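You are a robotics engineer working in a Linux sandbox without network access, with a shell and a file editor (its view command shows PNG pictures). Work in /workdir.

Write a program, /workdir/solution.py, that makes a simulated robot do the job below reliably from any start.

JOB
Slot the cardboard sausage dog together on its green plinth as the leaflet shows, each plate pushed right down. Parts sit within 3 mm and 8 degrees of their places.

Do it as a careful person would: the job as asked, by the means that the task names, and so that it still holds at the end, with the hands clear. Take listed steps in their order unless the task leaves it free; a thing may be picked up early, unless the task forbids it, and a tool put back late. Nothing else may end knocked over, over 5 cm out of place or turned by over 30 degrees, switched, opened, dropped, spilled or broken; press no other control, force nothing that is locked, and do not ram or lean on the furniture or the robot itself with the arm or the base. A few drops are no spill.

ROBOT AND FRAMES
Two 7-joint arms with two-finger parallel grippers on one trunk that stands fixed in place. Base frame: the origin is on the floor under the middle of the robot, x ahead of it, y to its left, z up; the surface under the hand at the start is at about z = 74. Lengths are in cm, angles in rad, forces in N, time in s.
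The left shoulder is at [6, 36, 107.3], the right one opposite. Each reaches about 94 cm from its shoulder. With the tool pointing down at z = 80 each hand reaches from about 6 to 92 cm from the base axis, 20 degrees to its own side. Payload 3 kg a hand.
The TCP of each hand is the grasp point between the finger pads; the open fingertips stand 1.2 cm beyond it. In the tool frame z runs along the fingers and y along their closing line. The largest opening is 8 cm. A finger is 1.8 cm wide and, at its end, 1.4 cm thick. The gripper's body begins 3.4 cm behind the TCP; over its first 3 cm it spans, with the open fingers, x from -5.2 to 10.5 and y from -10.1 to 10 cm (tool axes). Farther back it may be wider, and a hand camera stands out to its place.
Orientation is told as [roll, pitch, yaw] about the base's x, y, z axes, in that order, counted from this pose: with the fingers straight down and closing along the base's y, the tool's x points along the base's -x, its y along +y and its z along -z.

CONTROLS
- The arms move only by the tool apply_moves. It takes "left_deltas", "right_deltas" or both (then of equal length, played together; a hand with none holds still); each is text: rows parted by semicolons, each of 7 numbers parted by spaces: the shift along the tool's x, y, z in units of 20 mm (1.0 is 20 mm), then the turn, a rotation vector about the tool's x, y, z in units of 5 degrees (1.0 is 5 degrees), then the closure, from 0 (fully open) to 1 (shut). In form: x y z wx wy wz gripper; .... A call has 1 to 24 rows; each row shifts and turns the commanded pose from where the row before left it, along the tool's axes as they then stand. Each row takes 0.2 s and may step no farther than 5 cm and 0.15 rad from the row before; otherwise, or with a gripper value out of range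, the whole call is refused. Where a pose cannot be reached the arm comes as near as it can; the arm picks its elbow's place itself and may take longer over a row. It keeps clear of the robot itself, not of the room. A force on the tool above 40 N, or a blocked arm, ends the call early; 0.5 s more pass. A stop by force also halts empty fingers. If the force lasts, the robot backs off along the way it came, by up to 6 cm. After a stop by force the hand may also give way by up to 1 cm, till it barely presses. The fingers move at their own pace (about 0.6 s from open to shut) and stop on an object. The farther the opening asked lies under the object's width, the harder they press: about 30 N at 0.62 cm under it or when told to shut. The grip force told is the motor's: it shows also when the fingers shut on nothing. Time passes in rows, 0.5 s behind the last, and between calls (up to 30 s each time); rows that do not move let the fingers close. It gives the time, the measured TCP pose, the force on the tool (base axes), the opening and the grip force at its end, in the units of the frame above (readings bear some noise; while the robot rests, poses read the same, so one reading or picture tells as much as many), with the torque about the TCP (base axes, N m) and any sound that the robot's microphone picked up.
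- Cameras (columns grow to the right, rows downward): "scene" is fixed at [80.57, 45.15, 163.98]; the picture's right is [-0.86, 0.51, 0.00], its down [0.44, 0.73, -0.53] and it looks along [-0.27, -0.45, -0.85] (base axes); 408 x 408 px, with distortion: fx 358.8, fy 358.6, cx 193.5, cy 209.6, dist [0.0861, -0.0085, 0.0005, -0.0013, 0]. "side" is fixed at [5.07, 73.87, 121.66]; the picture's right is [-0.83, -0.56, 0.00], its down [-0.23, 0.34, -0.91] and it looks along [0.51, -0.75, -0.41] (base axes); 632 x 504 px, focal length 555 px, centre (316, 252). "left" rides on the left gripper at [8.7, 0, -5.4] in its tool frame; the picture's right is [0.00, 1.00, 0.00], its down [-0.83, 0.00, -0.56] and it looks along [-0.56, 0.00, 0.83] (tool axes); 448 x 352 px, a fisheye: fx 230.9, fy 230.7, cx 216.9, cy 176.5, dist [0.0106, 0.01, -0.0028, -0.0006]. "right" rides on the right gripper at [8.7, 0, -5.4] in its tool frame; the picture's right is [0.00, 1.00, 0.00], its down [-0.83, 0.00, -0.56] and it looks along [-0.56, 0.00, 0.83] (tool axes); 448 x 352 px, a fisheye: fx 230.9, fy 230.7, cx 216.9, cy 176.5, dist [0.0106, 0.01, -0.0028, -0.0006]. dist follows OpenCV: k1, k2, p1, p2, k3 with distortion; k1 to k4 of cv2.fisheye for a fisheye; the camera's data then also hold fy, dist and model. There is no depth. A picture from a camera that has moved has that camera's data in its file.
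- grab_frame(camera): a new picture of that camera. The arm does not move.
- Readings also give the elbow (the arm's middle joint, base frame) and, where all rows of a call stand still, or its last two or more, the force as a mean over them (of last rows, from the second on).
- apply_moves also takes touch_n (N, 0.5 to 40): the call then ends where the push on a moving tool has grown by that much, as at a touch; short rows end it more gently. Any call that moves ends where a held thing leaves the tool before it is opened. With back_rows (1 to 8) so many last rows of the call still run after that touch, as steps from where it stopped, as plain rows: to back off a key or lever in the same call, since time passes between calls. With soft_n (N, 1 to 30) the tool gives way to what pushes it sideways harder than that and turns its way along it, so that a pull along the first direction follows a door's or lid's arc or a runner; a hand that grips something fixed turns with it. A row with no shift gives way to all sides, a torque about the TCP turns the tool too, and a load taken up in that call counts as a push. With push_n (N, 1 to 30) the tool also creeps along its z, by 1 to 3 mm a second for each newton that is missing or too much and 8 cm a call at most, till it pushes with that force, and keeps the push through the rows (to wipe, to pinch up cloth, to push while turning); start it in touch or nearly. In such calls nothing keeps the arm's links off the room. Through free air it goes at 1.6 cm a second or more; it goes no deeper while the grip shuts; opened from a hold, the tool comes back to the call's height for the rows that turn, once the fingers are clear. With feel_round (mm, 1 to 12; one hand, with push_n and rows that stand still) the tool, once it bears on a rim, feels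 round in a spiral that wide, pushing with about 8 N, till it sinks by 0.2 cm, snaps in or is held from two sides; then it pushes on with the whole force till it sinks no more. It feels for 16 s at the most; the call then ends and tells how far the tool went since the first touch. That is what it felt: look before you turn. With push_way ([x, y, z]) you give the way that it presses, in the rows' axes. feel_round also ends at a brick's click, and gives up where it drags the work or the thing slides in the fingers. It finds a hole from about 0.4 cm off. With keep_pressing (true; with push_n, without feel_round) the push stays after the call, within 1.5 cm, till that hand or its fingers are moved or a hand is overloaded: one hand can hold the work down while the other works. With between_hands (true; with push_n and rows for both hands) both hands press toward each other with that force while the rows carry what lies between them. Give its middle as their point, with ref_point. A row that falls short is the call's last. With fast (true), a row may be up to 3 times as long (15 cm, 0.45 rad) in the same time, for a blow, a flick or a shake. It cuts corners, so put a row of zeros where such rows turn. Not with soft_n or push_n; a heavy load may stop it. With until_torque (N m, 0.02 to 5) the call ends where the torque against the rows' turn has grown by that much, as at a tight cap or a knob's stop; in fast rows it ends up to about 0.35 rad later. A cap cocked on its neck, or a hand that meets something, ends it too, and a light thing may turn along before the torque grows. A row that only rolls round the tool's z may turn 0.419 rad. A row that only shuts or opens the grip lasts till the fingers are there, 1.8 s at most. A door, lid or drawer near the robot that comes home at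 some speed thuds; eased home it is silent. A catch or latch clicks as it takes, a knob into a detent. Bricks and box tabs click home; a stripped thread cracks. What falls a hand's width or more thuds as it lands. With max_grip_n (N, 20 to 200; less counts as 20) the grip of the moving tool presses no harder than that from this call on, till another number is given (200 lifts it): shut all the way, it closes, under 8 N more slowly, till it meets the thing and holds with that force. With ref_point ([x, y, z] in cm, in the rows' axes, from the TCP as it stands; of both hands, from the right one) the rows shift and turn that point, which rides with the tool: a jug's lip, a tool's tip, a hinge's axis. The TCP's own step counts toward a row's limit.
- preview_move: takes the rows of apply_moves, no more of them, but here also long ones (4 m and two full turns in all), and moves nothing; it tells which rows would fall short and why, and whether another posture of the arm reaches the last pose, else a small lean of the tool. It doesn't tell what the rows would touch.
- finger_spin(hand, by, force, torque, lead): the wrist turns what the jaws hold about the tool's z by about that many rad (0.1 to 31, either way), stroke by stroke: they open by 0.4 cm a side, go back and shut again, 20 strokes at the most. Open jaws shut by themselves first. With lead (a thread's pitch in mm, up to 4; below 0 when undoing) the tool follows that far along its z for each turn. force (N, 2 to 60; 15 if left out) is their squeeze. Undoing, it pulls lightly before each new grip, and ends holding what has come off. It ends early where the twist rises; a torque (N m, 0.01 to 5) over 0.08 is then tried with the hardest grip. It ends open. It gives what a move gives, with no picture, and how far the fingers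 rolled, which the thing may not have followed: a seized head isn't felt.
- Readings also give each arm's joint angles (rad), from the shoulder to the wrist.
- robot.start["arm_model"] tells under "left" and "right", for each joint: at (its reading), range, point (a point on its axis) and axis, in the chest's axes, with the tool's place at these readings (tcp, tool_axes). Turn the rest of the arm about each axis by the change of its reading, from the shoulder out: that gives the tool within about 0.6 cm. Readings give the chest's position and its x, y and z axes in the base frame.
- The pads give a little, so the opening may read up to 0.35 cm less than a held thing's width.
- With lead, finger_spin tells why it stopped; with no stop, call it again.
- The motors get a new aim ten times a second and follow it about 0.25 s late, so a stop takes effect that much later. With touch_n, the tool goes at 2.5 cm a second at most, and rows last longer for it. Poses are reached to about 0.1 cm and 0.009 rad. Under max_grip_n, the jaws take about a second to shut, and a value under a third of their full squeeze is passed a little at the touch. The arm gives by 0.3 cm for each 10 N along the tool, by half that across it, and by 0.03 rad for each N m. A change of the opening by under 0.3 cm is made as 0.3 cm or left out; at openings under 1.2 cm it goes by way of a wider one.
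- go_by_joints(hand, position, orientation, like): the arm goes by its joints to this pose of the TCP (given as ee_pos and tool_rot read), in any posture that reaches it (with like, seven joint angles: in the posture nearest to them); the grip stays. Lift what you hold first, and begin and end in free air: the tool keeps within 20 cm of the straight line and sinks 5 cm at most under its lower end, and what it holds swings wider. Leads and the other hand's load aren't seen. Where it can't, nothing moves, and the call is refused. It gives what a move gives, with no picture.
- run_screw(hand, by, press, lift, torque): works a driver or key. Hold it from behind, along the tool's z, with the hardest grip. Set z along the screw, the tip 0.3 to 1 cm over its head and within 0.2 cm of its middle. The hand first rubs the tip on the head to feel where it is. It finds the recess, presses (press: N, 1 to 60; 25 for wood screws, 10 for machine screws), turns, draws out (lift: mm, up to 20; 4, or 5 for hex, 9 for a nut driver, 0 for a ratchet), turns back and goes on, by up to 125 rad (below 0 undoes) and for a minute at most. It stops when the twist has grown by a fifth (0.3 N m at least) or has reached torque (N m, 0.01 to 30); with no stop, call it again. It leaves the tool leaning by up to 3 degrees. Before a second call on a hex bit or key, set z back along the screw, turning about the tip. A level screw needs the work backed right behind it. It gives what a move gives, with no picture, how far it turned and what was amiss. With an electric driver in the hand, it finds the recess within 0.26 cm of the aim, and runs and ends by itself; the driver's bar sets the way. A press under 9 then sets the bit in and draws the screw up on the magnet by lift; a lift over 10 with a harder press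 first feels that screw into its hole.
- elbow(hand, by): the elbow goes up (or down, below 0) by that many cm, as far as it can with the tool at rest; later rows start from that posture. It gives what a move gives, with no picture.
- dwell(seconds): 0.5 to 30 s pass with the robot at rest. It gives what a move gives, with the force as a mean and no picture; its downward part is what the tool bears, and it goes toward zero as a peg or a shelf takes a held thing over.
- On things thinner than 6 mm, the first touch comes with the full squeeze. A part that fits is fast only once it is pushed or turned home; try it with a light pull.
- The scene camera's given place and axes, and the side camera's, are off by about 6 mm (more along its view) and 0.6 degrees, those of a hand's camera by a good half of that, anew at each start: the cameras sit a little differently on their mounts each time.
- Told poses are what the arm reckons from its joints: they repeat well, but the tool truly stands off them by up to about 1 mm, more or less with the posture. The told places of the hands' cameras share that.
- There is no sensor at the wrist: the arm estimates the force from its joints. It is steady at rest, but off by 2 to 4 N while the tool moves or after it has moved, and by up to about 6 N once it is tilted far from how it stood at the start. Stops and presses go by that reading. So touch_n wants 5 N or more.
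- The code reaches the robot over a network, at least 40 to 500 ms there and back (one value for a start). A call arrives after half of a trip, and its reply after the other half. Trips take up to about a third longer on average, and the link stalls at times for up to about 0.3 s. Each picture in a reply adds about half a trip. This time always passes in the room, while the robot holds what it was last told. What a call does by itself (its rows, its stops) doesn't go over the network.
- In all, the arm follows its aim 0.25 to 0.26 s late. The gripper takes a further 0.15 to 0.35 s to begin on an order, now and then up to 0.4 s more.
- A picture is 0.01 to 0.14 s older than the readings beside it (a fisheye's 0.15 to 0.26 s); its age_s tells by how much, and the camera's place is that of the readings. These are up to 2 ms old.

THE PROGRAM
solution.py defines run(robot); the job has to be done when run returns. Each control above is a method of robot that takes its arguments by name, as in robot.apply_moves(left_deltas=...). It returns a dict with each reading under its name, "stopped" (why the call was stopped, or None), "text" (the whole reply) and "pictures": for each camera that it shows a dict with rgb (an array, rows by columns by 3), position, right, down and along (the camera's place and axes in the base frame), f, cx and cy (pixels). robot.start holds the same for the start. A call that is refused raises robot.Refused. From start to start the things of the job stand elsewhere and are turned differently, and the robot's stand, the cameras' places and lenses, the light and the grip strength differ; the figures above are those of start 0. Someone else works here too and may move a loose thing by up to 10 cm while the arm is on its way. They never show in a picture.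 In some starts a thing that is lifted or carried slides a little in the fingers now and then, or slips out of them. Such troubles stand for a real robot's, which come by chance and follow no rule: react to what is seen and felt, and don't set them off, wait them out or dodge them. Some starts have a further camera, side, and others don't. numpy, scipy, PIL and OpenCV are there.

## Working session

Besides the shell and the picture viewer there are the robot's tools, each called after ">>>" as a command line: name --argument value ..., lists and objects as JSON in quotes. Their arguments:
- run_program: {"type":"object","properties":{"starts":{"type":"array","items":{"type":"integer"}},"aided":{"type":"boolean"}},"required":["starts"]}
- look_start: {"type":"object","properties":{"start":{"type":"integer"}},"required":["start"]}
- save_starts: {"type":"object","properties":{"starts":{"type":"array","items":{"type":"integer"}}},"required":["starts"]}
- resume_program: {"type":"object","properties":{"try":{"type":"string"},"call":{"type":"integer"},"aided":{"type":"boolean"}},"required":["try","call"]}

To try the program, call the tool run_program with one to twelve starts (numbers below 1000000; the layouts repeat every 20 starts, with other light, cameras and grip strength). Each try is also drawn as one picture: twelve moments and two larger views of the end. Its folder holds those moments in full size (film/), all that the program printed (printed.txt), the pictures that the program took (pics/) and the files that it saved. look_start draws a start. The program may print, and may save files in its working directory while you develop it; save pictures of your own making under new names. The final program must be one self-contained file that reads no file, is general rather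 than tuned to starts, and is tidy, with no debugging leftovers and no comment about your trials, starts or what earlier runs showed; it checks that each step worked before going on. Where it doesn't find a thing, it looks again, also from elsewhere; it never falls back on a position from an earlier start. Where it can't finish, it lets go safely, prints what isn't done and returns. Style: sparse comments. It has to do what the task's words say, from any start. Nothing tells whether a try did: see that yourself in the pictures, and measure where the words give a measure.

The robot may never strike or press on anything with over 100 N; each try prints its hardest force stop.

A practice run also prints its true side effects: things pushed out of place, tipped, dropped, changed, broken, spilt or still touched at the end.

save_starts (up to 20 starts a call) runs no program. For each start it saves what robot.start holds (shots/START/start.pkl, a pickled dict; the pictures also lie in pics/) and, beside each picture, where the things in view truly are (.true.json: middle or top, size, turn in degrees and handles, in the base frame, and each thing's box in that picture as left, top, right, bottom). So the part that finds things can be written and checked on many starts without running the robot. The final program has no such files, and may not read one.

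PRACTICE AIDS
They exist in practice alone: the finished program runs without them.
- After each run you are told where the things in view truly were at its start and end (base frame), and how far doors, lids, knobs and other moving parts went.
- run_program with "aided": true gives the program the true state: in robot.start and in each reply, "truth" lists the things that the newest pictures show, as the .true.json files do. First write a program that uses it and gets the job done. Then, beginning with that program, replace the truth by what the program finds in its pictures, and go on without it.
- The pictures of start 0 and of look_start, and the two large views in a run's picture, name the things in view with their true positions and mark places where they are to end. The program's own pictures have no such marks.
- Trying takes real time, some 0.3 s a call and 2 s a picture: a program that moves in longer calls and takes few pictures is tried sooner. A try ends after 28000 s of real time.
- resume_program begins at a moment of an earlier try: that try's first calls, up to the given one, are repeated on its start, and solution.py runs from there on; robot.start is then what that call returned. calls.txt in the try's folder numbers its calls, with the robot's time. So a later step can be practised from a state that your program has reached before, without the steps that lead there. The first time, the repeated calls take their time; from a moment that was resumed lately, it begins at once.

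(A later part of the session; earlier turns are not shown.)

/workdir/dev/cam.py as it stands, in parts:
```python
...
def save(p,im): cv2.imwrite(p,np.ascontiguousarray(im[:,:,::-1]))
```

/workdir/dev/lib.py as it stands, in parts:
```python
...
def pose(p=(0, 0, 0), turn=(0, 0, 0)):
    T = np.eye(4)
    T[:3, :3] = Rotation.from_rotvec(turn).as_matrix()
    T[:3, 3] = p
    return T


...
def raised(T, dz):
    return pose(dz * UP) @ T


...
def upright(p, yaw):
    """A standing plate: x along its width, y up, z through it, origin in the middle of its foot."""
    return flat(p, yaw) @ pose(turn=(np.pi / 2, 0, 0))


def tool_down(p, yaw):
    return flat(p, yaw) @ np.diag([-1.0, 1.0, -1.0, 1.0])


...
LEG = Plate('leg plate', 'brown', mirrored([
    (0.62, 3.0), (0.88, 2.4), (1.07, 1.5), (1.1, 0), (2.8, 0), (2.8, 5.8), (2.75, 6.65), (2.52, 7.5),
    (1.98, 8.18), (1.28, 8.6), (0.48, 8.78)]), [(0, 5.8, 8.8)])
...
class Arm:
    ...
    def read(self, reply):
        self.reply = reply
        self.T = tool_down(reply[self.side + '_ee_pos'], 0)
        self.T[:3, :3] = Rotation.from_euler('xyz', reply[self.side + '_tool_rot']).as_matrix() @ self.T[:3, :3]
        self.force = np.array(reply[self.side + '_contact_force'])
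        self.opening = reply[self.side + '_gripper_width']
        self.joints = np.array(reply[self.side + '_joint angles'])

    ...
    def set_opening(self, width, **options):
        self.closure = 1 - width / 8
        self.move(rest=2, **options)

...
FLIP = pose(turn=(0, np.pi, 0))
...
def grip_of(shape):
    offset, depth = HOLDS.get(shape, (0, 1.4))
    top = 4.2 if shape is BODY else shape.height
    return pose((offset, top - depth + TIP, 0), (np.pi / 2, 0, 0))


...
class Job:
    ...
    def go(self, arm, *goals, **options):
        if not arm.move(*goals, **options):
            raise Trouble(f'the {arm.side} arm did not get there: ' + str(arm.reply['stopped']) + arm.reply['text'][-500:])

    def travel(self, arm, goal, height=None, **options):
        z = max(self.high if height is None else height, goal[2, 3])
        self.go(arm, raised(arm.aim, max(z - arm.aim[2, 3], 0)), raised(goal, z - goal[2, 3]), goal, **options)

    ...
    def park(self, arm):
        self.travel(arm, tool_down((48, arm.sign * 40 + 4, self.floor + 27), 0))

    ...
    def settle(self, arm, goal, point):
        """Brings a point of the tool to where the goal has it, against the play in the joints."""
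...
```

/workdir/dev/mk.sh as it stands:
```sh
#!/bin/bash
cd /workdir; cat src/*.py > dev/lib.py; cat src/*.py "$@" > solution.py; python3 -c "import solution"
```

```bash
cd /workdir && cat src/c_find.py src/d_arm.py src/e_job.py dev/t_a.py
```

```text
# ---------------------------------------------------------------- finding

class Survey:
    """Colour likeness over the table top, level by level, averaged over several views."""
    STEP = 0.3
    XS, YS = np.arange(28, 96, STEP), np.arange(-54, 66, STEP)

    def __init__(self, views, heights, colours):
        self.views = views
        X, Y = np.meshgrid(self.XS, self.YS, indexing='ij')
        self.like = {c: np.zeros((len(heights), *X.shape), np.float32) for c in colours}
        for k, z in enumerate(heights):
            P, total = np.stack([X, Y, 0 * X + z], -1), 0.02
            for v in views:
                uv = v.project(P)
                d2 = (P - v.eye) ** 2
                weight = v.sample(v.clear, uv) * 2000 * (d2[..., 0] + 4) / d2.sum(-1) ** 2
                total = total + weight
                for c in colours:
                    self.like[c][k] += weight * v.sample(v.like(c), uv)
            for c in colours:
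                self.like[c][k] /= total

    def best(self, colour, pattern, yaws, count):
        """The best places (score, x, y, yaw) of a pattern of rows (x, y, level, weight)."""
        pad = int(np.hypot(pattern[:, 0], pattern[:, 1]).max() / self.STEP) + 2
        like = np.pad(self.like[colour], ((0, 0), (pad, pad), (pad, pad)))
        nx, ny = len(self.XS), len(self.YS)
        top, turn = np.full((nx, ny), -1, np.float32), np.zeros((nx, ny))
        for yaw in yaws:
            cells = np.round(pattern[:, :2] @ flat((0, 0, 0), yaw)[:2, :2].T / self.STEP).astype(int) + pad
            score = np.zeros((nx, ny), np.float32)
            for (i, j), k, w in zip(cells, pattern[:, 2].astype(int), pattern[:, 3].astype(np.float32)):
                score += w * like[k, i:i + nx, j:j + ny]
            turn[score > top] = yaw
            top = np.maximum(top, score)
        out = []
        for _ in range(count):
            i, j = np.unravel_index(top.argmax(), top.shape)
            out.append((top[i, j], self.XS[i], self.YS[j], turn[i, j]))
            top[max(i - 6, 0):i + 7, max(j - 6, 0):j + 7] = -1
        return [c for c in out if c[0] > 0.12]


def signed(rows, inside, outside):
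    weight = inside / inside.sum() - outside / outside.sum()
    return np.c_[rows, weight][weight != 0]


def find_plinth(views, top, dog=()):
    x, y = (a.ravel() for a in np.meshgrid(np.arange(-13.2, 13.3, 1.2), (-5.2, -3.7, -1.5, 1.5, 3.7, 5.2)))
    inside = (abs(x) < 12.3) & (abs(y) < 4.4)
    survey = Survey(views, [top], ['plinth'])
    for _, px, py, yaw in survey.best('plinth', signed(np.c_[x, y, 0 * x], inside, ~inside),
                                      np.radians(np.arange(-180, 0, 3)), 2):
        plinth = Part(PLINTH, flat((px, py, top), yaw))
        if fit(views, plinth, (1, 1, 1, 0.01, 0.01, 0.1), dog, (8, 5, 3, 2, 2)) > 0.35:
            plinth.T = flat(plinth.p, yaw_of(plinth.T))
            return plinth
    return None


LEVELS = np.arange(1.4, 10.1, 0.5)
STANDING = (0.5, 0.15, 0.5, 0.02, 0.1, 0.005)


def faces(view, part):
    eye = carry(inv(part.T), view.eye)
    return abs(eye[2]) > 0.25 * np.linalg.norm(eye) and len(view.outline(part)[0]) > 20


def search_colour(shape):
    return 'shaded cream' if shape.colour == 'cream' else shape.colour


def find_plates(survey, shape, foot, yaws, count, others):
    """Up to count plates of a shape that stand in grooves with their feet at the given height."""
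    step = 0.9 if shape is BODY else 0.4
    xs = np.arange(shape.low[0] - 1, shape.outline[:, 0].max() + 1.2, step)
    x, level = (a.ravel() for a in np.meshgrid(xs, np.arange(len(LEVELS))))
    ring = np.linspace(0, 2 * np.pi, 12, endpoint=False)
    P, ring = np.c_[x, LEVELS[level] - 0.4][:, None], np.c_[np.cos(ring), np.sin(ring)]
    inside = shape.covers(P + 0.2 * ring).all(1)
    outside = shape.covers(P + 1.0 * ring).any(1) & ~shape.covers(P + 0.45 * ring).any(1)
    pattern, ranked, found = signed(np.c_[x, 0 * x, level], inside, outside), [], []
    for score, px, py, yaw in survey.best(search_colour(shape), pattern, yaws, count + 5):
        part = Part(shape, upright((px, py, foot), yaw), sunk=1.2)
        if shape is MUZZLE and all(np.linalg.norm(part.p - o.p) > 13 for o in others if o.shape is not BODY):
            continue
        views = sorted((v for v in survey.views if faces(v, part)),
                       key=lambda v: np.linalg.norm(v.eye - part.p))[:3]
        if views and (seen := fit(views, part, STANDING, others, (3, 2, 1.5))) > 0.6:
            ranked.append((score + seen, part))
    for _, part in sorted(ranked, key=lambda r: -r[0]):
        if len(found) < count and all(np.linalg.norm((part.p - o.p)[:2]) > 2.5 for o in [*others, *found]):
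            found.append(part)
    return found


def calibrate(views, plinth):
    """Finds how the camera sits from views of the plinth and of the shut fingers; gives the worst view's share."""
    camera, shut = views[0].camera, next(v for v in views if v.opening < 0.3)
    tip = carry(shut.tool, [(0.9, y, 0.95) for y in np.linspace(-0.6, 0.6, 13)])
    x = np.r_[camera.mount, plinth.p, yaw_of(plinth.T)]
    prior = np.r_[0.4, 0.4, 0.5, 0.01, 0.01, 0.01]

    def put(x):
        camera.mount, plinth.T = x[:6], flat(x[6:9], x[9])

    for reach in (14, 9, 5, 3, 2, 1.5):
        put(x)
        matches = [v.match(plinth, (), reach) for v in views]
        uv = shut.project(tip)
        n = np.tile((0.0, -1.0), (len(tip), 1))
        offset, ok = shut.find_edges(uv, n, reach + 3, sign=1)
        rows = (uv[:, 1] - offset)[ok]

        def errors(x):
            put(x)
            return np.concatenate([*(misfit(v, plinth.T, m) for v, m in zip(views, matches)),
                                   shut.project(tip[ok])[:, 1] - rows, 0.3 * x[:6] / prior])

        x = least_squares(errors, x, loss='cauchy', f_scale=reach / 4, x_scale=np.r_[prior, 1, 1, 1, 0.1]).x
    put(x)
    return min(agreement([v], plinth) for v in views)


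# ---------------------------------------------------------------- moving

class Arm:
    def __init__(self, robot, side):
        self.robot, self.side = robot, side
        self.sign = 1 if side == 'left' else -1
        self.camera = Camera()
        self.read(robot.start)
        self.aim = self.T
        self.closure = float(np.clip(1 - self.opening / 8, 0, 1))
        model = robot.start['arm_model'][side]
        self.shoulder = np.array(model['point'][0]) + robot.start['chest position']

    def read(self, reply):
        self.reply = reply
        self.T = tool_down(reply[self.side + '_ee_pos'], 0)
        self.T[:3, :3] = Rotation.from_euler('xyz', reply[self.side + '_tool_rot']).as_matrix() @ self.T[:3, :3]
        self.force = np.array(reply[self.side + '_contact_force'])
        self.opening = reply[self.side + '_gripper_width']
        self.joints = np.array(reply[self.side + '_joint angles'])

    @property
    def p(self):
        return self.T[:3, 3]

    def stretch(self, T):
        """How far the wrist would be from the shoulder; the arm is straight at 72."""
        d = carry(inv(T), self.shoulder) + 20.7 * UP
        return np.hypot(d[2], np.hypot(d[0], d[1]) - 8.8)

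    def steps(self, goals, stride):
        """Poses from the present aim through the goals; the wrist turns the way that its joint allows."""
        T, out = self.aim, []
        middle = -self.sign * 1.1
        for goal in goals:
            a, b = (middle + wrap(yaw_of(X) + np.pi - middle) for X in (T, goal))
            lean = turn_of(inv(T) @ pose(turn=(a - b) * UP) @ goal)
            shift = goal[:3, 3] - T[:3, 3]
            n = int(max(np.linalg.norm(shift) / stride, (abs(b - a) + np.linalg.norm(lean)) / 0.14)) + 1
            for k in np.arange(1, n + 1) / n:
                X = pose(turn=k * (b - a) * UP) @ T @ pose(turn=k * lean)
                X[:3, 3] = T[:3, 3] + k * shift
                out.append(X)
            T = goal
        return out

    def move(self, *goals, stride=4.0, rest=0, **options):
        """Goes through the goals; tells whether it got there without a stop."""
        path = self.steps(goals, stride)
        path += [path[-1] if path else self.aim] * rest
        for i in range(0, len(path), 24):
            rows = []
            for T in path[i:i + 24]:
                d = inv(self.aim) @ T
                rows.append(' '.join(f'{v:.5f}' for v in (*d[:3, 3] / 2, *np.degrees(turn_of(d)) / 5, self.closure)))
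                self.aim = T
            self.read(self.robot.apply_moves(**{self.side + '_deltas': '; '.join(rows)}, **options))
            if self.reply['stopped'] or any('out of reach' in key for key in self.reply):
                self.aim = self.T
                return False
        return True

    def set_opening(self, width, **options):
        self.closure = 1 - width / 8
        self.move(rest=2, **options)

    def look(self):
        picture = self.robot.grab_frame(camera=self.side)['pictures'][self.side]
        return View(picture, self.camera, self.T, self.opening)


# ---------------------------------------------------------------- the job

TIP = 1.2
FLIP = pose(turn=(0, np.pi, 0))
# how a plate is held: the fingers' offset from its middle, and how far they reach down over it
HOLDS = {LEG: (0, 2.0), BODY: (0, 2.4), COLLAR: (1.4, 1.9), MUZZLE: (1.35, 1.7), NOSE: (1.2, 1.0)}


def grip_of(shape):
    offset, depth = HOLDS.get(shape, (0, 1.4))
    top = 4.2 if shape is BODY else shape.height
    return pose((offset, top - depth + TIP, 0), (np.pi / 2, 0, 0))


def crossing(host, slot, shape):
    """Where a plate sits when it is right down in a slot of the host."""
    x, end, _ = host.shape.slots[slot]
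    return host.T @ pose((x, end - shape.slots[0][1], 0), (0, -np.pi / 2, 0))


def levelled(T):
    return upright(T[:3, 3], yaw_of(T))


class Job:
    def __init__(self, robot):
        self.robot = robot
        self.arms = self.left, self.right = Arm(robot, 'left'), Arm(robot, 'right')
        self.plinth, self.floor = None, 74.3
        self.waiting, self.dog = [], []

    @property
    def high(self):
        return self.floor + 22.5

    def go(self, arm, *goals, **options):
        if not arm.move(*goals, **options):
            raise Trouble(f'the {arm.side} arm did not get there: ' + str(arm.reply['stopped']) + arm.reply['text'][-500:])

    def travel(self, arm, goal, height=None, **options):
        z = max(self.high if height is None else height, goal[2, 3])
        self.go(arm, raised(arm.aim, max(z - arm.aim[2, 3], 0)), raised(goal, z - goal[2, 3]), goal, **options)

    def view_from(self, arm, goal, height=None):
        self.travel(arm, goal, height, rest=1)
        return arm.look()

    def park(self, arm):
        self.travel(arm, tool_down((48, arm.sign * 40 + 4, self.floor + 27), 0))

    def within_reach(self, arm, p, radius=73):
        d = (p - arm.shoulder)[:2]
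        return arm.shoulder[:2] + d * min(1, radius / np.linalg.norm(d))

    def survey(self):
        views = [self.view_from(arm, tool_down((46, arm.sign * 28 + 4, self.floor + 27.5), 0)) for arm in self.arms]
        self.plinth = find_plinth(views, self.floor + PLINTH.HEIGHT)
        x, y, top = self.plinth.p
        views, tops = [], []
        for arm in self.arms:
            for dx in (-22, -10):
                views.append(self.view_from(arm, tool_down((x + dx, y + 29 * arm.sign, top + 20), 0)))
            shots = [self.view_from(arm, tool_down((44, y + 8 * arm.sign, top + 17), 0), 0)]
            views += shots
            over = self.within_reach(arm, self.plinth.p)
            for yaw, z in ((-1.57, 17), (-0.8, 14), (0.8, 14)):
                shots.append(self.view_from(arm, tool_down((*over, top + z), yaw * arm.sign), 0))
            arm.closure = 1
            shots.append(self.view_from(arm, tool_down((x - 6, y, top + 7), 0), top + 12))
            arm.closure = 0.75
            seen = calibrate(shots, self.plinth)
            print('cal', seen, arm.camera.mount, self.plinth.p)
            tops.append(self.plinth.p[2])
            self.park(arm)
        self.floor = np.mean(tops) - PLINTH.HEIGHT
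        survey = Survey(views, self.floor + LEVELS, {search_colour(s) for s in KIT})
        for shape, count in KIT.items():
            yaws = np.radians(np.arange(-102, -77, 2 if shape is BODY else 6))
            self.waiting += find_plates(survey, shape, self.floor + (0.6 if shape is BODY else 0.4), yaws, count, self.waiting)
        print(len(self.waiting), 'parts')

    def settle(self, arm, goal, point):
        """Brings a point of the tool to where the goal has it, against the play in the joints."""
        for _ in range(5):
            error = carry(goal, point) - carry(arm.T, point)
            if np.linalg.norm(error[:2]) < 0.03 and abs(error[2]) < 0.06:
                break
            arm.move(pose(0.6 * error) @ arm.aim)
        return error

    def take(self, arm, part):
        shape, others = part.shape, self.waiting + self.dog
        grip = grip_of(shape)
        if part.T[1, 0] * arm.sign < 0:
            if shape is BODY:
                grip = FLIP @ grip
            else:
                part.T = part.T @ FLIP
        clear = max(o.p[2] + o.shape.height for o in others if np.linalg.norm(o.p - part.p) < 25) + TIP + 1
        arm.closure = 0.75
        ahead = (part.T @ grip)[:3, 3]
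        views = [self.view_from(arm, tool_down((ahead[0] - 2.5, ahead[1], clear), wrap(yaw_of(part.T) * 2 + np.pi) / 2))]
        above = levelled(part.T) @ grip
        views.append(self.view_from(arm, raised(above, clear - above[2, 3]), 0))
        before = part.T
        seen = fit(views, part, (0.3, 0.15, 0.3, 0.03, 0.03, 0.005), others, pivot=(0, 1, 0))
        print('take', shape.name, round(seen, 2), (inv(before) @ part.T)[:3, 3], turn_of(inv(before) @ part.T), part.p)
        goal = levelled(part.T) @ grip
        self.go(arm, raised(goal, 2.2), goal, stride=1.0)
        e = self.settle(arm, goal, (0, 0, 0))
        arm.set_opening(0)
        part.held = inv(arm.T) @ levelled(part.T)
        nominal = inv(grip)
        nominal[[0, 2], 3] = part.held[[0, 2], 3]
        part.held = nominal
        print('  gripped', arm.opening, arm.reply[arm.side + '_gripper_force'], arm.force, e, part.held[:3, 3])
        self.go(arm, raised(arm.aim, 2), stride=0.5)
        print('  lifted', arm.opening, arm.force)
        self.waiting.remove(part)
        part.sunk = 0

    def check_hold(self, arm, part, view):
        part.T = view.tool @ part.held
        trial = Part(part.shape, part.T)
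        seen = fit([view], trial, (0.15, 0.1, 0.15, 0.01, 0.01, 0.001), self.dog, pivot=(0, part.shape.height - 1, 0))
        d = inv(part.T) @ trial.T
        print('  hold', round(seen, 2), d[:3, 3], turn_of(d))
        return trial

import pickle
np.set_printoptions(precision=3,suppress=True,linewidth=200)
def tr(arm,name):
    print('  TRUTH',[(t['name'],t['centre'],t['yaw'],t['tilt'],t['foot_top_z']) for t in arm.robot.grab_frame(camera=arm.side).get('truth',[]) if any(n in t['name'] for n in name)])
def creep(arm,goal,dz,step,limit=12):
    z0=goal[2,3]
    for k in range(int(round(dz/step))):
        ok=arm.move(raised(arm.aim,-step),rest=1)
        print('    %.2f'%(arm.aim[2,3]-z0),arm.p-goal[:3,3],arm.force,arm.reply['stopped'] or '',arm.reply.get('sound',''))
        if not ok or arm.force[2]>limit: break
def run(robot):
    J=Job(robot); J.survey()
    for arm,s in ((J.left,-9.6),(J.right,9.6)):
        leg=max((p for p in J.waiting if p.shape is LEG),key=lambda p:p.p[1]*arm.sign)
        J.take(arm,leg)
        tgt=lambda: J.plinth.T@upright((s,0,-1.4),-np.pi/2)
        v=J.view_from(arm,raised(tgt()@inv(leg.held),3.4))
        t=J.check_hold(arm,leg,v); leg.held=inv(v.tool)@t.T
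        print('plinth',fit([v],J.plinth,(.3,.3,.05,.001,.001,.02),[t]),J.plinth.p)
        goal=tgt()@inv(leg.held)
        J.go(arm,raised(goal,1.7),stride=.5); print(J.settle(arm,raised(goal,1.7),leg.held[:3,3]))
        creep(arm,goal,2.0,.2)
        arm.set_opening(1.2); print(arm.opening); J.go(arm,raised(arm.aim,5),stride=1)
        leg.T=tgt(); J.dog.append(leg); tr(arm,['leg','plinth']); J.park(arm)
    pickle.dump((J.plinth.T,J.floor,[(p.shape.name,p.T) for p in J.waiting],[(p.shape.name,p.T) for p in J.dog],[a.camera for a in J.arms][0].mount,J.right.camera.mount),open('state.pkl','wb'))
```

```bash
cd /workdir && cat runs/007_start0/printed.txt | cut -c1-220; cat runs/007_start0/calls.txt | cut -c1-200 | sed -n 28,75p; ls runs/007_start0/pics
```

```text
cal 0.98 [-0.225 -0.413  0.215  0.008 -0.012  0.005] [64.137  1.386 76.066]
cal 1.0 [-0.259 -0.093  0.664  0.008 -0.003 -0.   ] [63.955  1.509 76.17 ]
15 parts
take leg plate 0.79 [-0.046 -0.147 -0.031] [-0.     0.016 -0.   ] [69.824 36.828 74.995]
  gripped 0.41 29.8 [-2.1  0.7  1.7] [0.034 0.038 0.025] [-0.007 -0.     7.954]
  lifted 0.39 [ 0.2  0.4 -1.2]
  hold 0.85 [ 0.186  0.081 -0.103] [ 0.004 -0.001  0.   ]
plinth 0.12690355329949238 [64.113  1.379 76.173]
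[-0.02  -0.002 -0.042]
    1.46 [ 0.031 -0.023  1.732] [0.  3.1 6.4]  
    1.26 [ 0.051 -0.043  1.722] [-1.4  3.7 10.4]  
    1.06 [ 0.071 -0.053  1.722] [-2.7  4.  14.2]  
1.19
  TRUTH [('green plinth', [64.2, 1.5, 75.3], -90.0, 0, [74.6, 76.0]), ('leg plate', [64.1, 11.1, 80.8], 1.0, 0, [76.4, 85.2]), ('leg plate', [69.9, -21.1, 79.4], -90.0, 0, [75.0, 83.8])]
take leg plate 0.88 [0.062 0.153 0.273] [-0.038  0.001  0.002] [ 69.601 -21.082  75.39 ]
  gripped 0.39 30.2 [3.  0.1 0.7] [0.021 0.028 0.01 ] [-0.01  -0.     7.989]
  lifted 0.39 [1.5 1.  0.1]
  hold 0.97 [ 0.223 -0.159  0.003] [0.002 0.003 0.   ]
plinth 0.03167420814479638 [64.076  1.294 76.169]
[-0.387 -0.113 -1.01 ]
    0.70 [0.18  0.123 2.673] [ 3.6 -0.9 36.1]  
1.19
  TRUTH [('green plinth', [64.2, 1.5, 75.3], -90.0, 0, [74.6, 76.0]), ('leg plate', [64.1, 11.1, 80.8], 1.0, 0, [76.4, 85.2]), ('leg plate', [64.6, -8.2, 81.8], -179.0, 0, [77.4, 86.2])]
28 40.4 s apply_moves
29 40.4 s grab_frame
30 44.0 s apply_moves
31 44.1 s grab_frame
32 47.7 s apply_moves
33 47.7 s grab_frame
34 51.9 s apply_moves
35 58.9 s apply_moves
36 58.9 s grab_frame
37 62.5 s apply_moves
38 62.5 s grab_frame
39 64.0 s apply_moves
40 64.8 s apply_moves
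41 65.5 s apply_moves
42 66.3 s apply_moves
43 67.1 s apply_moves
44 67.8 s apply_moves
45 69.2 s apply_moves
46 70.7 s apply_moves
47 75.3 s apply_moves
48 75.3 s grab_frame
49 76.8 s apply_moves
50 77.6 s apply_moves
51 78.3 s apply_moves
52 79.3 s apply_moves
53 80.2 s apply_moves
54 81.2 s apply_moves
55 83.0 s apply_moves
56 84.7 s apply_moves
57 84.8 s grab_frame
58 88.4 s apply_moves
59 91.3 s apply_moves
60 91.4 s grab_frame
61 95.0 s apply_moves
62 95.0 s grab_frame
63 96.5 s apply_moves
64 97.3 s apply_moves
65 98.2 s apply_moves
66 98.9 s apply_moves
67 99.7 s apply_moves
68 100.4 s apply_moves
69 101.8 s apply_moves
70 103.3 s apply_moves
71 107.7 s apply_moves
72 107.8 s grab_frame
73 109.2 s apply_moves
74 110.0 s apply_moves
75 110.9 s apply_moves
000_left.json
000_left.png
000_right.json
000_right.png
000_scene.json
000_scene.png
000_side.json
000_side.png
002_left.json
002_left.png
004_right.json
004_right.png
007_left.json
007_left.png
009_left.json
009_left.png
011_left.json
011_left.png
014_left.json
014_left.png
016_left.json
016_left.png
019_left.json
019_left.png
021_left.json
021_left.png
025_right.json
025_right.png
027_right.json
027_right.png
030_right.json
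030_right.png
032_right.json
032_right.png
035_right.json
035_right.png
037_right.json
037_right.png
040_right.json
040_right.png
044_left.json
044_left.png
046_left.json
046_left.png
059_left.json
059_left.png
069_left.json
069_left.png
073_right.json
073_right.png
076_right.json
076_right.png
088_right.json
088_right.png
099_right.json
099_right.png
```

```bash
cd /workdir && ls runs/007_start0 runs/007_start0/film; cat runs/007_start0/calls.txt | sed -n 1,5p; python3 -c "
from PIL import Image
ims=[Image.open('runs/007_start0/pics/%s.png'%n) for n in ('044_left','046_left','059_left','069_left')]
W=Image.new('RGB',(896*2//1,704*2//1))
for i,m in enumerate(ims): W.paste(m.resize((896,704),Image.LANCZOS),(896*(i%2),704*(i//2)))
W.resize((1344,1056)).save('/tmp/a.png')"
```

```text
runs/007_start0:
calls.txt
film
film.png
pics
printed.txt
solution.py
state.pkl

runs/007_start0/film:
00_0s.png
01_14s.png
02_21s.png
03_34s.png
04_48s.png
05_64s.png
06_69s.png
07_81s.png
08_95s.png
09_108s.png
10_114s.png
11_121s.png
1 2.2 s apply_moves
2 2.2 s grab_frame
3 4.2 s apply_moves
4 4.3 s grab_frame
5 6.2 s apply_moves
```

View /tmp/a.png

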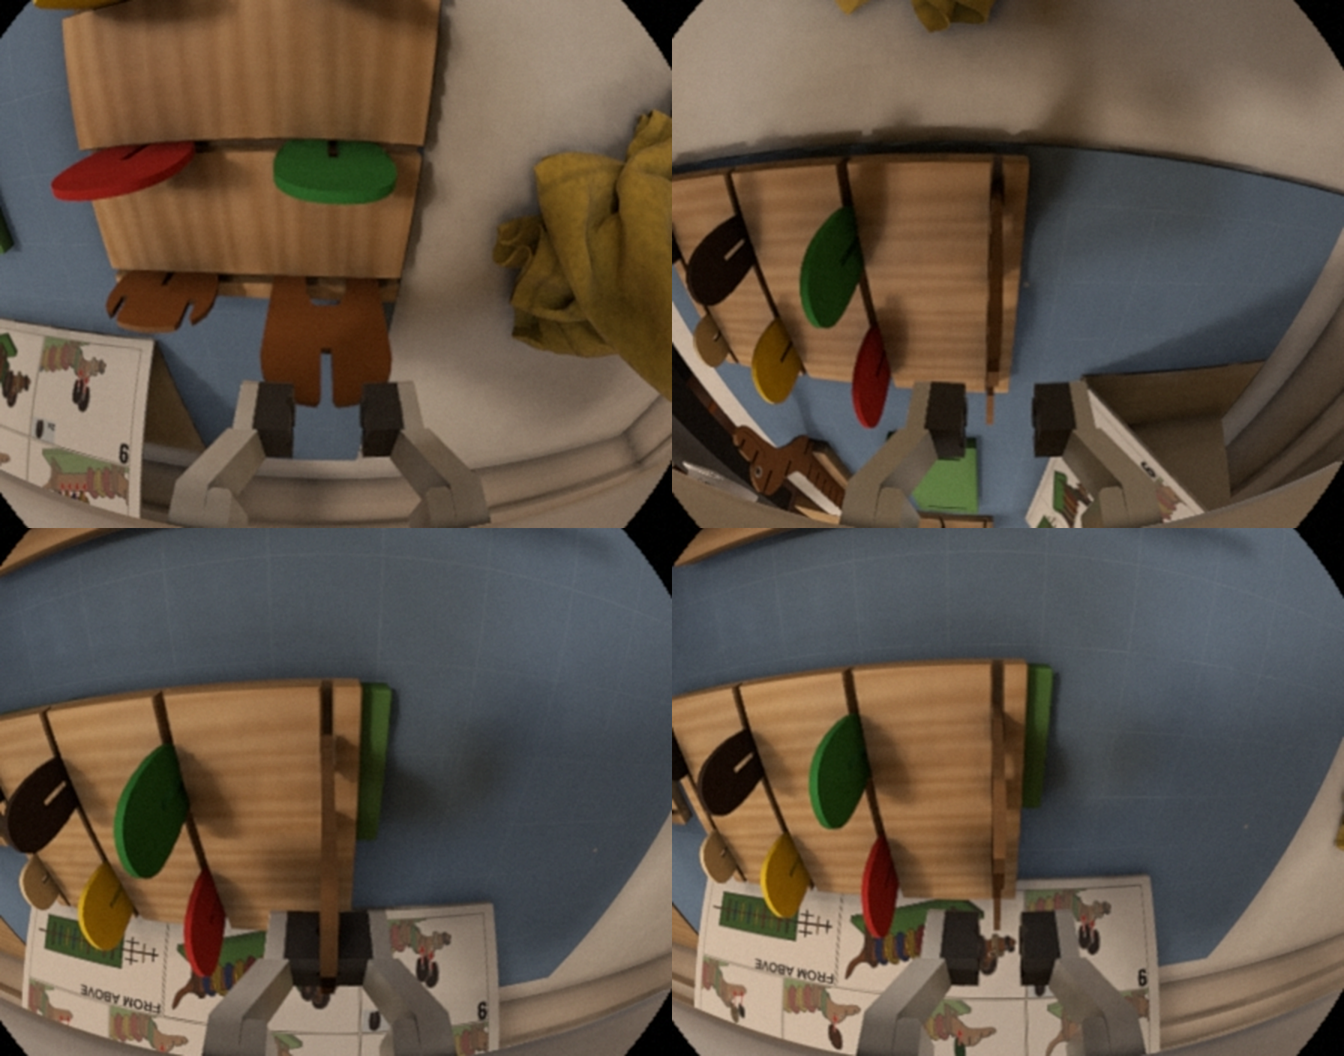

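```bash
cd /workdir && cat > dev/t_b.py <<'EOF'

np.set_printoptions(precision=3,suppress=True,linewidth=200)
def truth(arm):
    return arm.robot.grab_frame(camera=arm.side).get('truth',[])
def brief(ts,names):
    return [(t['name'][:4],t['centre'][:2],t['yaw'],t['tilt'],t['foot_top_z'][0]) for t in ts if any(n in t['name'] for n in names) and t['centre'][1]>15]
def run(robot):
    J=Job(robot); J.floor=74.6; arm=J.left; J.park(J.right)
    arm.closure=.85
    J.travel(arm,tool_down((69.9,36.8,88),-np.pi/2))
    for ye,le,wig in ((0,0,0),(1.2,0,0),(0,.12,0),(-1.2,0,0),(0,-.12,0),(1.2,0,1),(-2,.12,1),(2,-.15,1),(1.2,0,2),(-2,.12,2),(2,-.15,2)):
        ts=truth(arm)
        t=[t for t in ts if 'leg' in t['name'] and t['centre'][1]>15][0]
        T=upright((*t['centre'][:2],75),np.radians(t['yaw']+ye))
        if T[1,0]<0: T=T@FLIP
        goal=T@pose((0,0,le))@grip_of(LEG)
        J.go(arm,raised(goal,2.2),goal,stride=1.0); J.settle(arm,goal,(0,0,0))
        arm.set_opening(0); g=arm.aim
        print((ye,le,wig),'before',brief(ts,['leg']),'grip',arm.force,arm.reply['left_wrist_torque'])
        if wig==1:
            J.go(arm,*[g@pose((0,.15*a,0),(0,0,.03*a)) for a in (1,-.85,.7,-.55,.4,-.25,.1,0)],rest=1)
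            print('    wiggled',arm.force,arm.reply['left_wrist_torque'])
        if wig==2:
            J.go(arm,*[raised(g@pose((0,.1*a,0),(0,0,.02*a)),.1*k) for k,a in enumerate((1,-1,1,-1,1,-1,1,-1))],raised(g,.8),rest=1)
        else:
            J.go(arm,raised(g,.8),stride=.2,rest=1)
        print('    lifted',arm.force,arm.reply['left_wrist_torque'],brief(truth(arm),['leg','head','nose']))
        J.go(arm,g,stride=.3); arm.set_opening(1.2); J.go(arm,raised(g,4),stride=1)
EOF
dev/mk.sh dev/t_b.py
```

```text
(no output)
```

>>> run_program --starts '[0]' --aided true

```text
start 0: the program ran to its end; ended at 138 s after 127 calls; force stops 0; side effects: none; picture: runs/008_start0/film.png
truly, at the start (base frame, cm): green plinth middle [64.2, 1.5, 75.3], turned -90.0 degrees; body plate middle [49.2, 3.5, 79.8], turned -90.0 degrees; leg plate middle [69.6, 36.9, 79.4], turned -90.0 degrees; leg plate middle [69.9, -21.1, 79.4], turned -90.0 degrees; red rib middle [62.3, 28.1, 78.2], turned -90.0 degrees; yellow rib middle [54.9, 28.0, 77.9], turned -90.0 degrees; red rib middle [62.5, -29.9, 78.2], turned -90.0 degrees; yellow rib middle [55.1, -30.0, 77.9], turned -90.0 degrees; blue rib middle [47.7, -21.2, 77.7], turned -90.0 degrees; yellow rib middle [47.7, -30.0, 77.9], turned -90.0 degrees; blue rib middle [55.1, -21.2, 77.7], turned -90.0 degrees; green collar middle [62.2, 36.9, 78.4], turned -90.0 degrees; head plate middle [69.7, 28.1, 77.7], turned -90.0 degrees; muzzle plate middle [47.5, 28.0, 77.0], turned -90.0 degrees; nose plate middle [47.4, 36.8, 76.5], turned -90.0 degrees; ear plate middle [54.8, 36.8, 78.2], turned -90.0 degrees
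truly, at the end (base frame, cm): green plinth middle [64.2, 1.5, 75.3], turned -90.0 degrees; body plate middle [49.2, 3.5, 79.8], turned -90.0 degrees; leg plate middle [69.2, 36.9, 79.4], turned -88.0 degrees; leg plate middle [69.9, -21.1, 79.4], turned -90.0 degrees; red rib middle [62.1, 28.3, 78.2], turned -88.0 degrees; yellow rib middle [54.7, 28.1, 77.9], turned -88.0 degrees; red rib middle [62.5, -29.9, 78.2], turned -90.0 degrees; yellow rib middle [55.1, -30.0, 77.9], turned -90.0 degrees; blue rib middle [47.7, -21.2, 77.7], turned -90.0 degrees; yellow rib middle [47.7, -30.0, 77.9], turned -90.0 degrees; blue rib middle [55.1, -21.2, 77.7], turned -90.0 degrees; green collar middle [61.8, 37.1, 78.4], turned -88.0 degrees; head plate middle [69.5, 28.5, 77.7], turned -88.0 degrees; muzzle plate middle [47.2, 27.9, 77.0], turned -88.0 degrees; nose plate middle [47.0, 36.7, 76.5], turned -88.0 degrees; ear plate middle [54.4, 36.9, 78.2], turned -88.0 degrees
.0)] grip [ 1.  -0.4  2.6] [0.12, 0.39, 0.29]
    lifted [-0.7 -0.2  1.8] [0.17, 0.37, 0.05] [('leg ', [69.6, 36.8], -89.0, 0, 75.8), ('head', [69.7, 28.1], -90.0, 0, 75.0), ('nose', [47.4, 36.8], -90.0, 0, 75.0)]
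(-1.2, 0, 0) before [('leg ', [69.6, 36.8], -89.0, 0, 75.0)] grip [1.1 0.1 2.3] [0.14, 0.02, 0.17]
    lifted [2.3 0.8 0.8] [0.08, 0.31, 0.05] [('leg ', [69.6, 36.8], -90.0, 0, 75.9), ('head', [69.7, 28.1], -90.0, 0, 75.0), ('nose', [47.4, 36.8], -90.0, 0, 75.0)]
(0, -0.12, 0) before [('leg ', [69.6, 36.8], -90.0, 0, 75.0)] grip [3.1 0.  1.9] [0.13, 0.11, 0.15]
    lifted [3.5 0.5 0.7] [-0.09, 0.47, 0.15] [('leg ', [69.5, 36.8], -90.0, 0, 75.8), ('head', [69.6, 28.1], -90.0, 0, 75.0), ('nose', [47.3, 36.8], -90.0, 0, 75.0)]
(1.2, 0, 1) before [('leg ', [69.5, 36.8], -90.0, 0, 75.0)] grip [2.5 0.7 1.8] [-0.08, 0.15, 0.03]
    wiggled [0.9 0.6 1.7] [-0.07, 0.1, 0.04]
    lifted [0.4 0.6 1.5] [-0.02, 0.07, 0.19] [('leg ', [69.5, 36.8], -89.0, 0, 75.8), ('head', [69.6, 28.1], -89.0, 0, 75.0), ('nose', [47.3, 36.8], -90.0, 0, 75.0)]
(-2, 0.12, 1) before [('leg ', [69.5, 36.8], -89.0, 0, 75.0)] grip [ 0.8 -0.1 -0.1] [0.07, 0.22, 0.22]
    wiggled [ 2.3 -0.8 -0.8] [0.09, 0.34, 0.15]
    lifted [ 1.9 -0.4 -0.9] [0.02, 0.25, 0.23] [('leg ', [69.6, 36.8], -91.0, 0, 75.7), ('head', [69.6, 28.1], -90.0, 0, 75.0), ('nose', [47.4, 36.9], -90.0, 0, 75.0)]
(2, -0.15, 1) before [('leg ', [69.6, 36.8], -91.0, 0, 75.0)] grip [0.2 0.7 0.9] [-0.02, -0.12, 0.08]
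    wiggled [ 0.4 -0.3  1.5] [-0.03, 0.11, 0.18]
    lifted [-0.3 -0.4  1. ] [0.13, 0.01, 0.17] [('leg ', [69.4, 36.8], -89.0, 0, 75.8), ('head', [69.5, 28.2], -90.0, 0, 75.0), ('nose', [47.3, 36.8], -90.0, 0, 75.0)]
(1.2, 0, 2) before [('leg ', [69.4, 36.8], -89.0, 0, 75.0)] grip [2.4 1.2 1.5] [0.04, 0.02, 0.0]
    lifted [-0.6  1.1  1.1] [-0.11, 0.44, 0.14] [('leg ', [69.3, 36.8], -88.0, 0, 75.8), ('head', [69.5, 28.4], -88.0, 0, 75.0), ('nose', [47.1, 36.6], -89.0, 0, 75.0)]
(-2, 0.12, 2) before [('leg ', [69.3, 36.8], -88.0, 0, 75.0)] grip [-1.3 -0.2  2.5] [0.06, 0.24, 0.24]
    lifted [ 1.4 -0.3  1.2] [0.12, 0.2, 0.18] [('leg ', [69.4, 36.8], -90.0, 0, 75.8), ('head', [69.6, 28.3], -89.0, 0, 75.0), ('nose', [47.3, 36.8], -89.0, 0, 75.0)]
(2, -0.15, 2) before [('leg ', [69.5, 36.8], -90.0, 0, 75.0)] grip [ 2.8 -0.1  1.8] [0.15, 0.09, 0.09]
    lifted [-1.3  1.   2.2] [-0.06, 0.29, 0.02] [('leg ', [69.3, 36.8], -88.0, 0, 75.8), ('head', [69.5, 28.5], -88.0, 0, 75.0), ('nose', [47.0, 36.7], -88.0, 0, 75.0)]
```

```bash
cd /workdir && head -7 runs/008_start0/printed.txt; python3 - <<'EOF'
import re
s=open('dev/t_b.py').read()
s=s.replace("((0,0,0),(1.2,0,0),(0,.12,0),(-1.2,0,0),(0,-.12,0),(1.2,0,1),(-2,.12,1),(2,-.15,1),(1.2,0,2),(-2,.12,2),(2,-.15,2))","((.9,.22,0),(-.9,.22,0),(.9,-.22,0),(-.9,-.22,0),(0,.3,0),(2,0,0),(.9,.22,1),(-.9,-.22,1),(.9,-.22,1),(-.9,.22,1))")
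s=s.replace("J.go(arm,raised(g,.8),stride=.2,rest=1)","J.go(arm,raised(g,2),stride=.5,rest=1)")
open('dev/t_b.py','w').write(s)
EOF
dev/mk.sh dev/t_b.py
```

```text
(0, 0, 0) before [('leg ', [69.6, 36.9], -90.0, 0, 75.0)] grip [2.5 0.9 1.5] [-0.04, 0.21, 0.22]
    lifted [1.8 0.3 0.8] [-0.01, 0.23, 0.07] [('leg ', [69.6, 36.9], -90.0, 0, 75.8), ('head', [69.6, 28.1], -90.0, 0, 75.0), ('nose', [47.4, 36.8], -90.0, 0, 75.0)]
(1.2, 0, 0) before [('leg ', [69.6, 36.9], -90.0, 0, 75.0)] grip [1.9 0.6 1.9] [0.02, 0.17, 0.1]
    lifted [ 2.   1.4 -0.5] [-0.14, 0.34, -0.05] [('leg ', [69.6, 36.8], -89.0, 0, 75.8), ('head', [69.6, 28.1], -90.0, 0, 75.0), ('nose', [47.4, 36.8], -90.0, 0, 75.0)]
(0, 0.12, 0) before [('leg ', [69.6, 36.8], -89.0, 0, 75.0)] grip [ 1.  -0.4  2.6] [0.12, 0.39, 0.29]
    lifted [-0.7 -0.2  1.8] [0.17, 0.37, 0.05] [('leg ', [69.6, 36.8], -89.0, 0, 75.8), ('head', [69.7, 28.1], -90.0, 0, 75.0), ('nose', [47.4, 36.8], -90.0, 0, 75.0)]
(-1.2, 0, 0) before [('leg ', [69.6, 36.8], -89.0, 0, 75.0)] grip [1.1 0.1 2.3] [0.14, 0.02, 0.17]
```

>>> run_program --starts '[0]' --aided true

```text
start 0: the program ran to its end; ended at 144 s after 126 calls; force stops 0; side effects: none; picture: runs/009_start0/film.png
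truly, at the start (base frame, cm): green plinth middle [64.2, 1.5, 75.3], turned -90.0 degrees; body plate middle [49.2, 3.5, 79.8], turned -90.0 degrees; leg plate middle [69.6, 36.9, 79.4], turned -90.0 degrees; leg plate middle [69.9, -21.1, 79.4], turned -90.0 degrees; red rib middle [62.3, 28.1, 78.2], turned -90.0 degrees; yellow rib middle [54.9, 28.0, 77.9], turned -90.0 degrees; red rib middle [62.5, -29.9, 78.2], turned -90.0 degrees; yellow rib middle [55.1, -30.0, 77.9], turned -90.0 degrees; blue rib middle [47.7, -21.2, 77.7], turned -90.0 degrees; yellow rib middle [47.7, -30.0, 77.9], turned -90.0 degrees; blue rib middle [55.1, -21.2, 77.7], turned -90.0 degrees; green collar middle [62.2, 36.9, 78.4], turned -90.0 degrees; head plate middle [69.7, 28.1, 77.7], turned -90.0 degrees; muzzle plate middle [47.5, 28.0, 77.0], turned -90.0 degrees; nose plate middle [47.4, 36.8, 76.5], turned -90.0 degrees; ear plate middle [54.8, 36.8, 78.2], turned -90.0 degrees
truly, at the end (base frame, cm): green plinth middle [64.2, 1.5, 75.3], turned -90.0 degrees; body plate middle [49.2, 3.5, 79.8], turned -90.0 degrees; leg plate middle [69.6, 37.0, 79.4], turned -88.0 degrees; leg plate middle [69.9, -21.1, 79.4], turned -90.0 degrees; red rib middle [62.5, 28.2, 78.2], turned -88.0 degrees; yellow rib middle [55.1, 28.0, 77.9], turned -88.0 degrees; red rib middle [62.5, -29.9, 78.2], turned -90.0 degrees; yellow rib middle [55.1, -30.0, 77.9], turned -90.0 degrees; blue rib middle [47.7, -21.2, 77.7], turned -90.0 degrees; yellow rib middle [47.7, -30.0, 77.9], turned -90.0 degrees; blue rib middle [55.1, -21.2, 77.7], turned -90.0 degrees; green collar middle [62.2, 37.0, 78.4], turned -88.0 degrees; head plate middle [69.9, 28.5, 77.7], turned -88.0 degrees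; muzzle plate middle [47.7, 27.8, 77.0], turned -88.0 degrees; nose plate middle [47.4, 36.6, 76.5], turned -88.0 degrees; ear plate middle [54.8, 36.7, 78.2], turned -88.0 degrees
ted [0.5 0.9 1.3] [-0.09, 0.11, 0.07] [('leg ', [69.9, 37.0], -90.0, 0, 77.0), ('head', [69.8, 28.1], -90.0, 0, 75.0), ('nose', [47.6, 36.8], -90.0, 0, 75.0)]
(0.9, -0.22, 0) before [('leg ', [69.8, 37.0], -90.0, 0, 75.0)] grip [2.9 0.4 0.2] [0.03, -0.03, 0.08]
    lifted [0.7 0.3 0.6] [-0.09, 0.25, 0.14] [('leg ', [69.5, 37.1], -89.0, 0, 77.0), ('head', [69.7, 28.2], -90.0, 0, 75.0), ('nose', [47.4, 36.8], -89.0, 0, 75.0)]
(-0.9, -0.22, 0) before [('leg ', [69.5, 37.1], -89.0, 0, 75.0)] grip [3.6 1.7 1.7] [-0.12, 0.1, 0.14]
    lifted [1.6 0.1 0.7] [0.08, 0.17, 0.2] [('leg ', [69.3, 37.1], -90.0, 0, 77.0), ('head', [69.5, 28.2], -89.0, 0, 75.0), ('nose', [47.1, 36.7], -89.0, 0, 75.0)]
(0, 0.3, 0) before [('leg ', [69.3, 37.1], -90.0, 0, 75.0)] grip [-2.9  0.7  3. ] [-0.09, 0.33, 0.23]
    lifted [2.2 1.5 0.3] [-0.24, 0.35, 0.18] [('leg ', [69.6, 37.1], -90.0, 0, 77.0), ('head', [69.6, 28.1], -90.0, 0, 75.0), ('nose', [47.3, 36.8], -89.0, 0, 75.0)]
(2, 0, 0) before [('leg ', [69.6, 37.1], -90.0, 0, 75.0)] grip [1.7 0.9 1.6] [-0.1, 0.29, 0.05]
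    lifted [ 0.1  0.6 -1.2] [0.16, 0.41, -0.24] [('leg ', [69.6, 37.0], -89.0, 0, 76.9), ('head', [69.3, 28.1], -89.0, 8, 76.8), ('nose', [47.3, 36.7], -89.0, 5, 75.1)]
(0.9, 0.22, 1) before [('leg ', [69.6, 37.1], -88.0, 0, 75.0)] grip [-3.2  0.1  2.8] [-0.06, 0.18, -0.12]
    wiggled [0.2 0.  2.2] [0.17, 0.51, -0.09]
    lifted [-0.9 -0.5 -0.7] [0.2, 0.28, -0.13] [('leg ', [69.8, 37.1], -88.0, 0, 77.0), ('head', [69.6, 28.3], -88.0, 10, 77.0), ('nose', [47.5, 36.6], -88.0, 5, 75.1)]
(-0.9, -0.22, 1) before [('leg ', [69.8, 37.1], -87.0, 0, 75.0)] grip [1.7 1.1 1.2] [-0.04, 0.06, 0.22]
    wiggled [0.7 0.6 1. ] [0.07, 0.05, 0.06]
    lifted [-1.   1.5  0.6] [-0.02, 0.02, 0.08] [('leg ', [69.6, 37.0], -88.0, 0, 77.0), ('head', [69.9, 28.5], -88.0, 0, 75.0), ('nose', [47.4, 36.5], -88.0, 0, 75.0)]
(0.9, -0.22, 1) before [('leg ', [69.6, 37.0], -88.0, 0, 75.0)] grip [2.9 0.  2.1] [0.1, -0.01, 0.05]
    wiggled [ 0.9 -0.7  1.3] [0.01, 0.25, 0.05]
    lifted [1.9 1.1 1.5] [-0.01, 0.25, 0.12] [('leg ', [69.4, 37.0], -87.0, 0, 77.0), ('head', [69.8, 28.5], -87.0, 0, 75.0), ('nose', [47.2, 36.4], -87.0, 0, 75.0)]
(-0.9, 0.22, 1) before [('leg ', [69.4, 37.0], -87.0, 0, 75.0)] grip [ 0.  -0.2  2.1] [0.06, 0.2, 0.31]
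    wiggled [ 1.3 -0.5  1.7] [0.01, 0.27, 0.14]
    lifted [0.2 1.  1.5] [-0.08, 0.2, 0.09] [('leg ', [69.6, 37.0], -88.0, 0, 76.9), ('head', [69.9, 28.5], -88.0, 0, 75.0), ('nose', [47.4, 36.6], -88.0, 0, 75.0)]
```

```bash
cd /workdir && head -4 runs/009_start0/printed.txt; python3 - <<'EOF'
import re
s=open('dev/t_b.py').read()
s=re.sub(r"for ye,le,wig in .*:\n","for ye,le,wig in ((2.5,0,2),(-2.5,0,2),(2.5,.22,2),(-2.5,-.22,2),(2.5,-.22,2),(-2.5,.22,2),(2.5,0,0),(-2.5,0,0)):\n",s)
s=s.replace("J.go(arm,*[raised(g@pose((0,.1*a,0),(0,0,.02*a)),.1*k) for k,a in enumerate((1,-1,1,-1,1,-1,1,-1))],raised(g,.8),rest=1)",
"J.go(arm,*[raised(g@pose((0,0,0),(0,0,.018*(-1)**k)),.18*k) for k in range(7) for _ in range(3)],raised(g,1.5),raised(g,2),rest=1)")
s=s.replace("['leg','head','nose']","['leg','head']")
open('dev/t_b.py','w').write(s)
EOF
dev/mk.sh dev/t_b.py
```

```text
(0.9, 0.22, 0) before [('leg ', [69.6, 36.9], -90.0, 0, 75.0)] grip [0.2 0.2 1.2] [-0.02, 0.64, -0.02]
    lifted [ 1.5 -0.1  0. ] [0.06, 0.21, 0.07] [('leg ', [69.8, 37.0], -89.0, 0, 77.0), ('head', [69.7, 28.1], -90.0, 0, 75.0), ('nose', [47.5, 36.8], -90.0, 0, 75.0)]
(-0.9, 0.22, 0) before [('leg ', [69.7, 37.0], -89.0, 0, 75.0)] grip [-0.8  1.5  2.1] [0.05, 0.19, 0.39]
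    lifted [0.5 0.9 1.3] [-0.09, 0.11, 0.07] [('leg ', [69.9, 37.0], -90.0, 0, 77.0), ('head', [69.8, 28.1], -90.0, 0, 75.0), ('nose', [47.6, 36.8], -90.0, 0, 75.0)]
```

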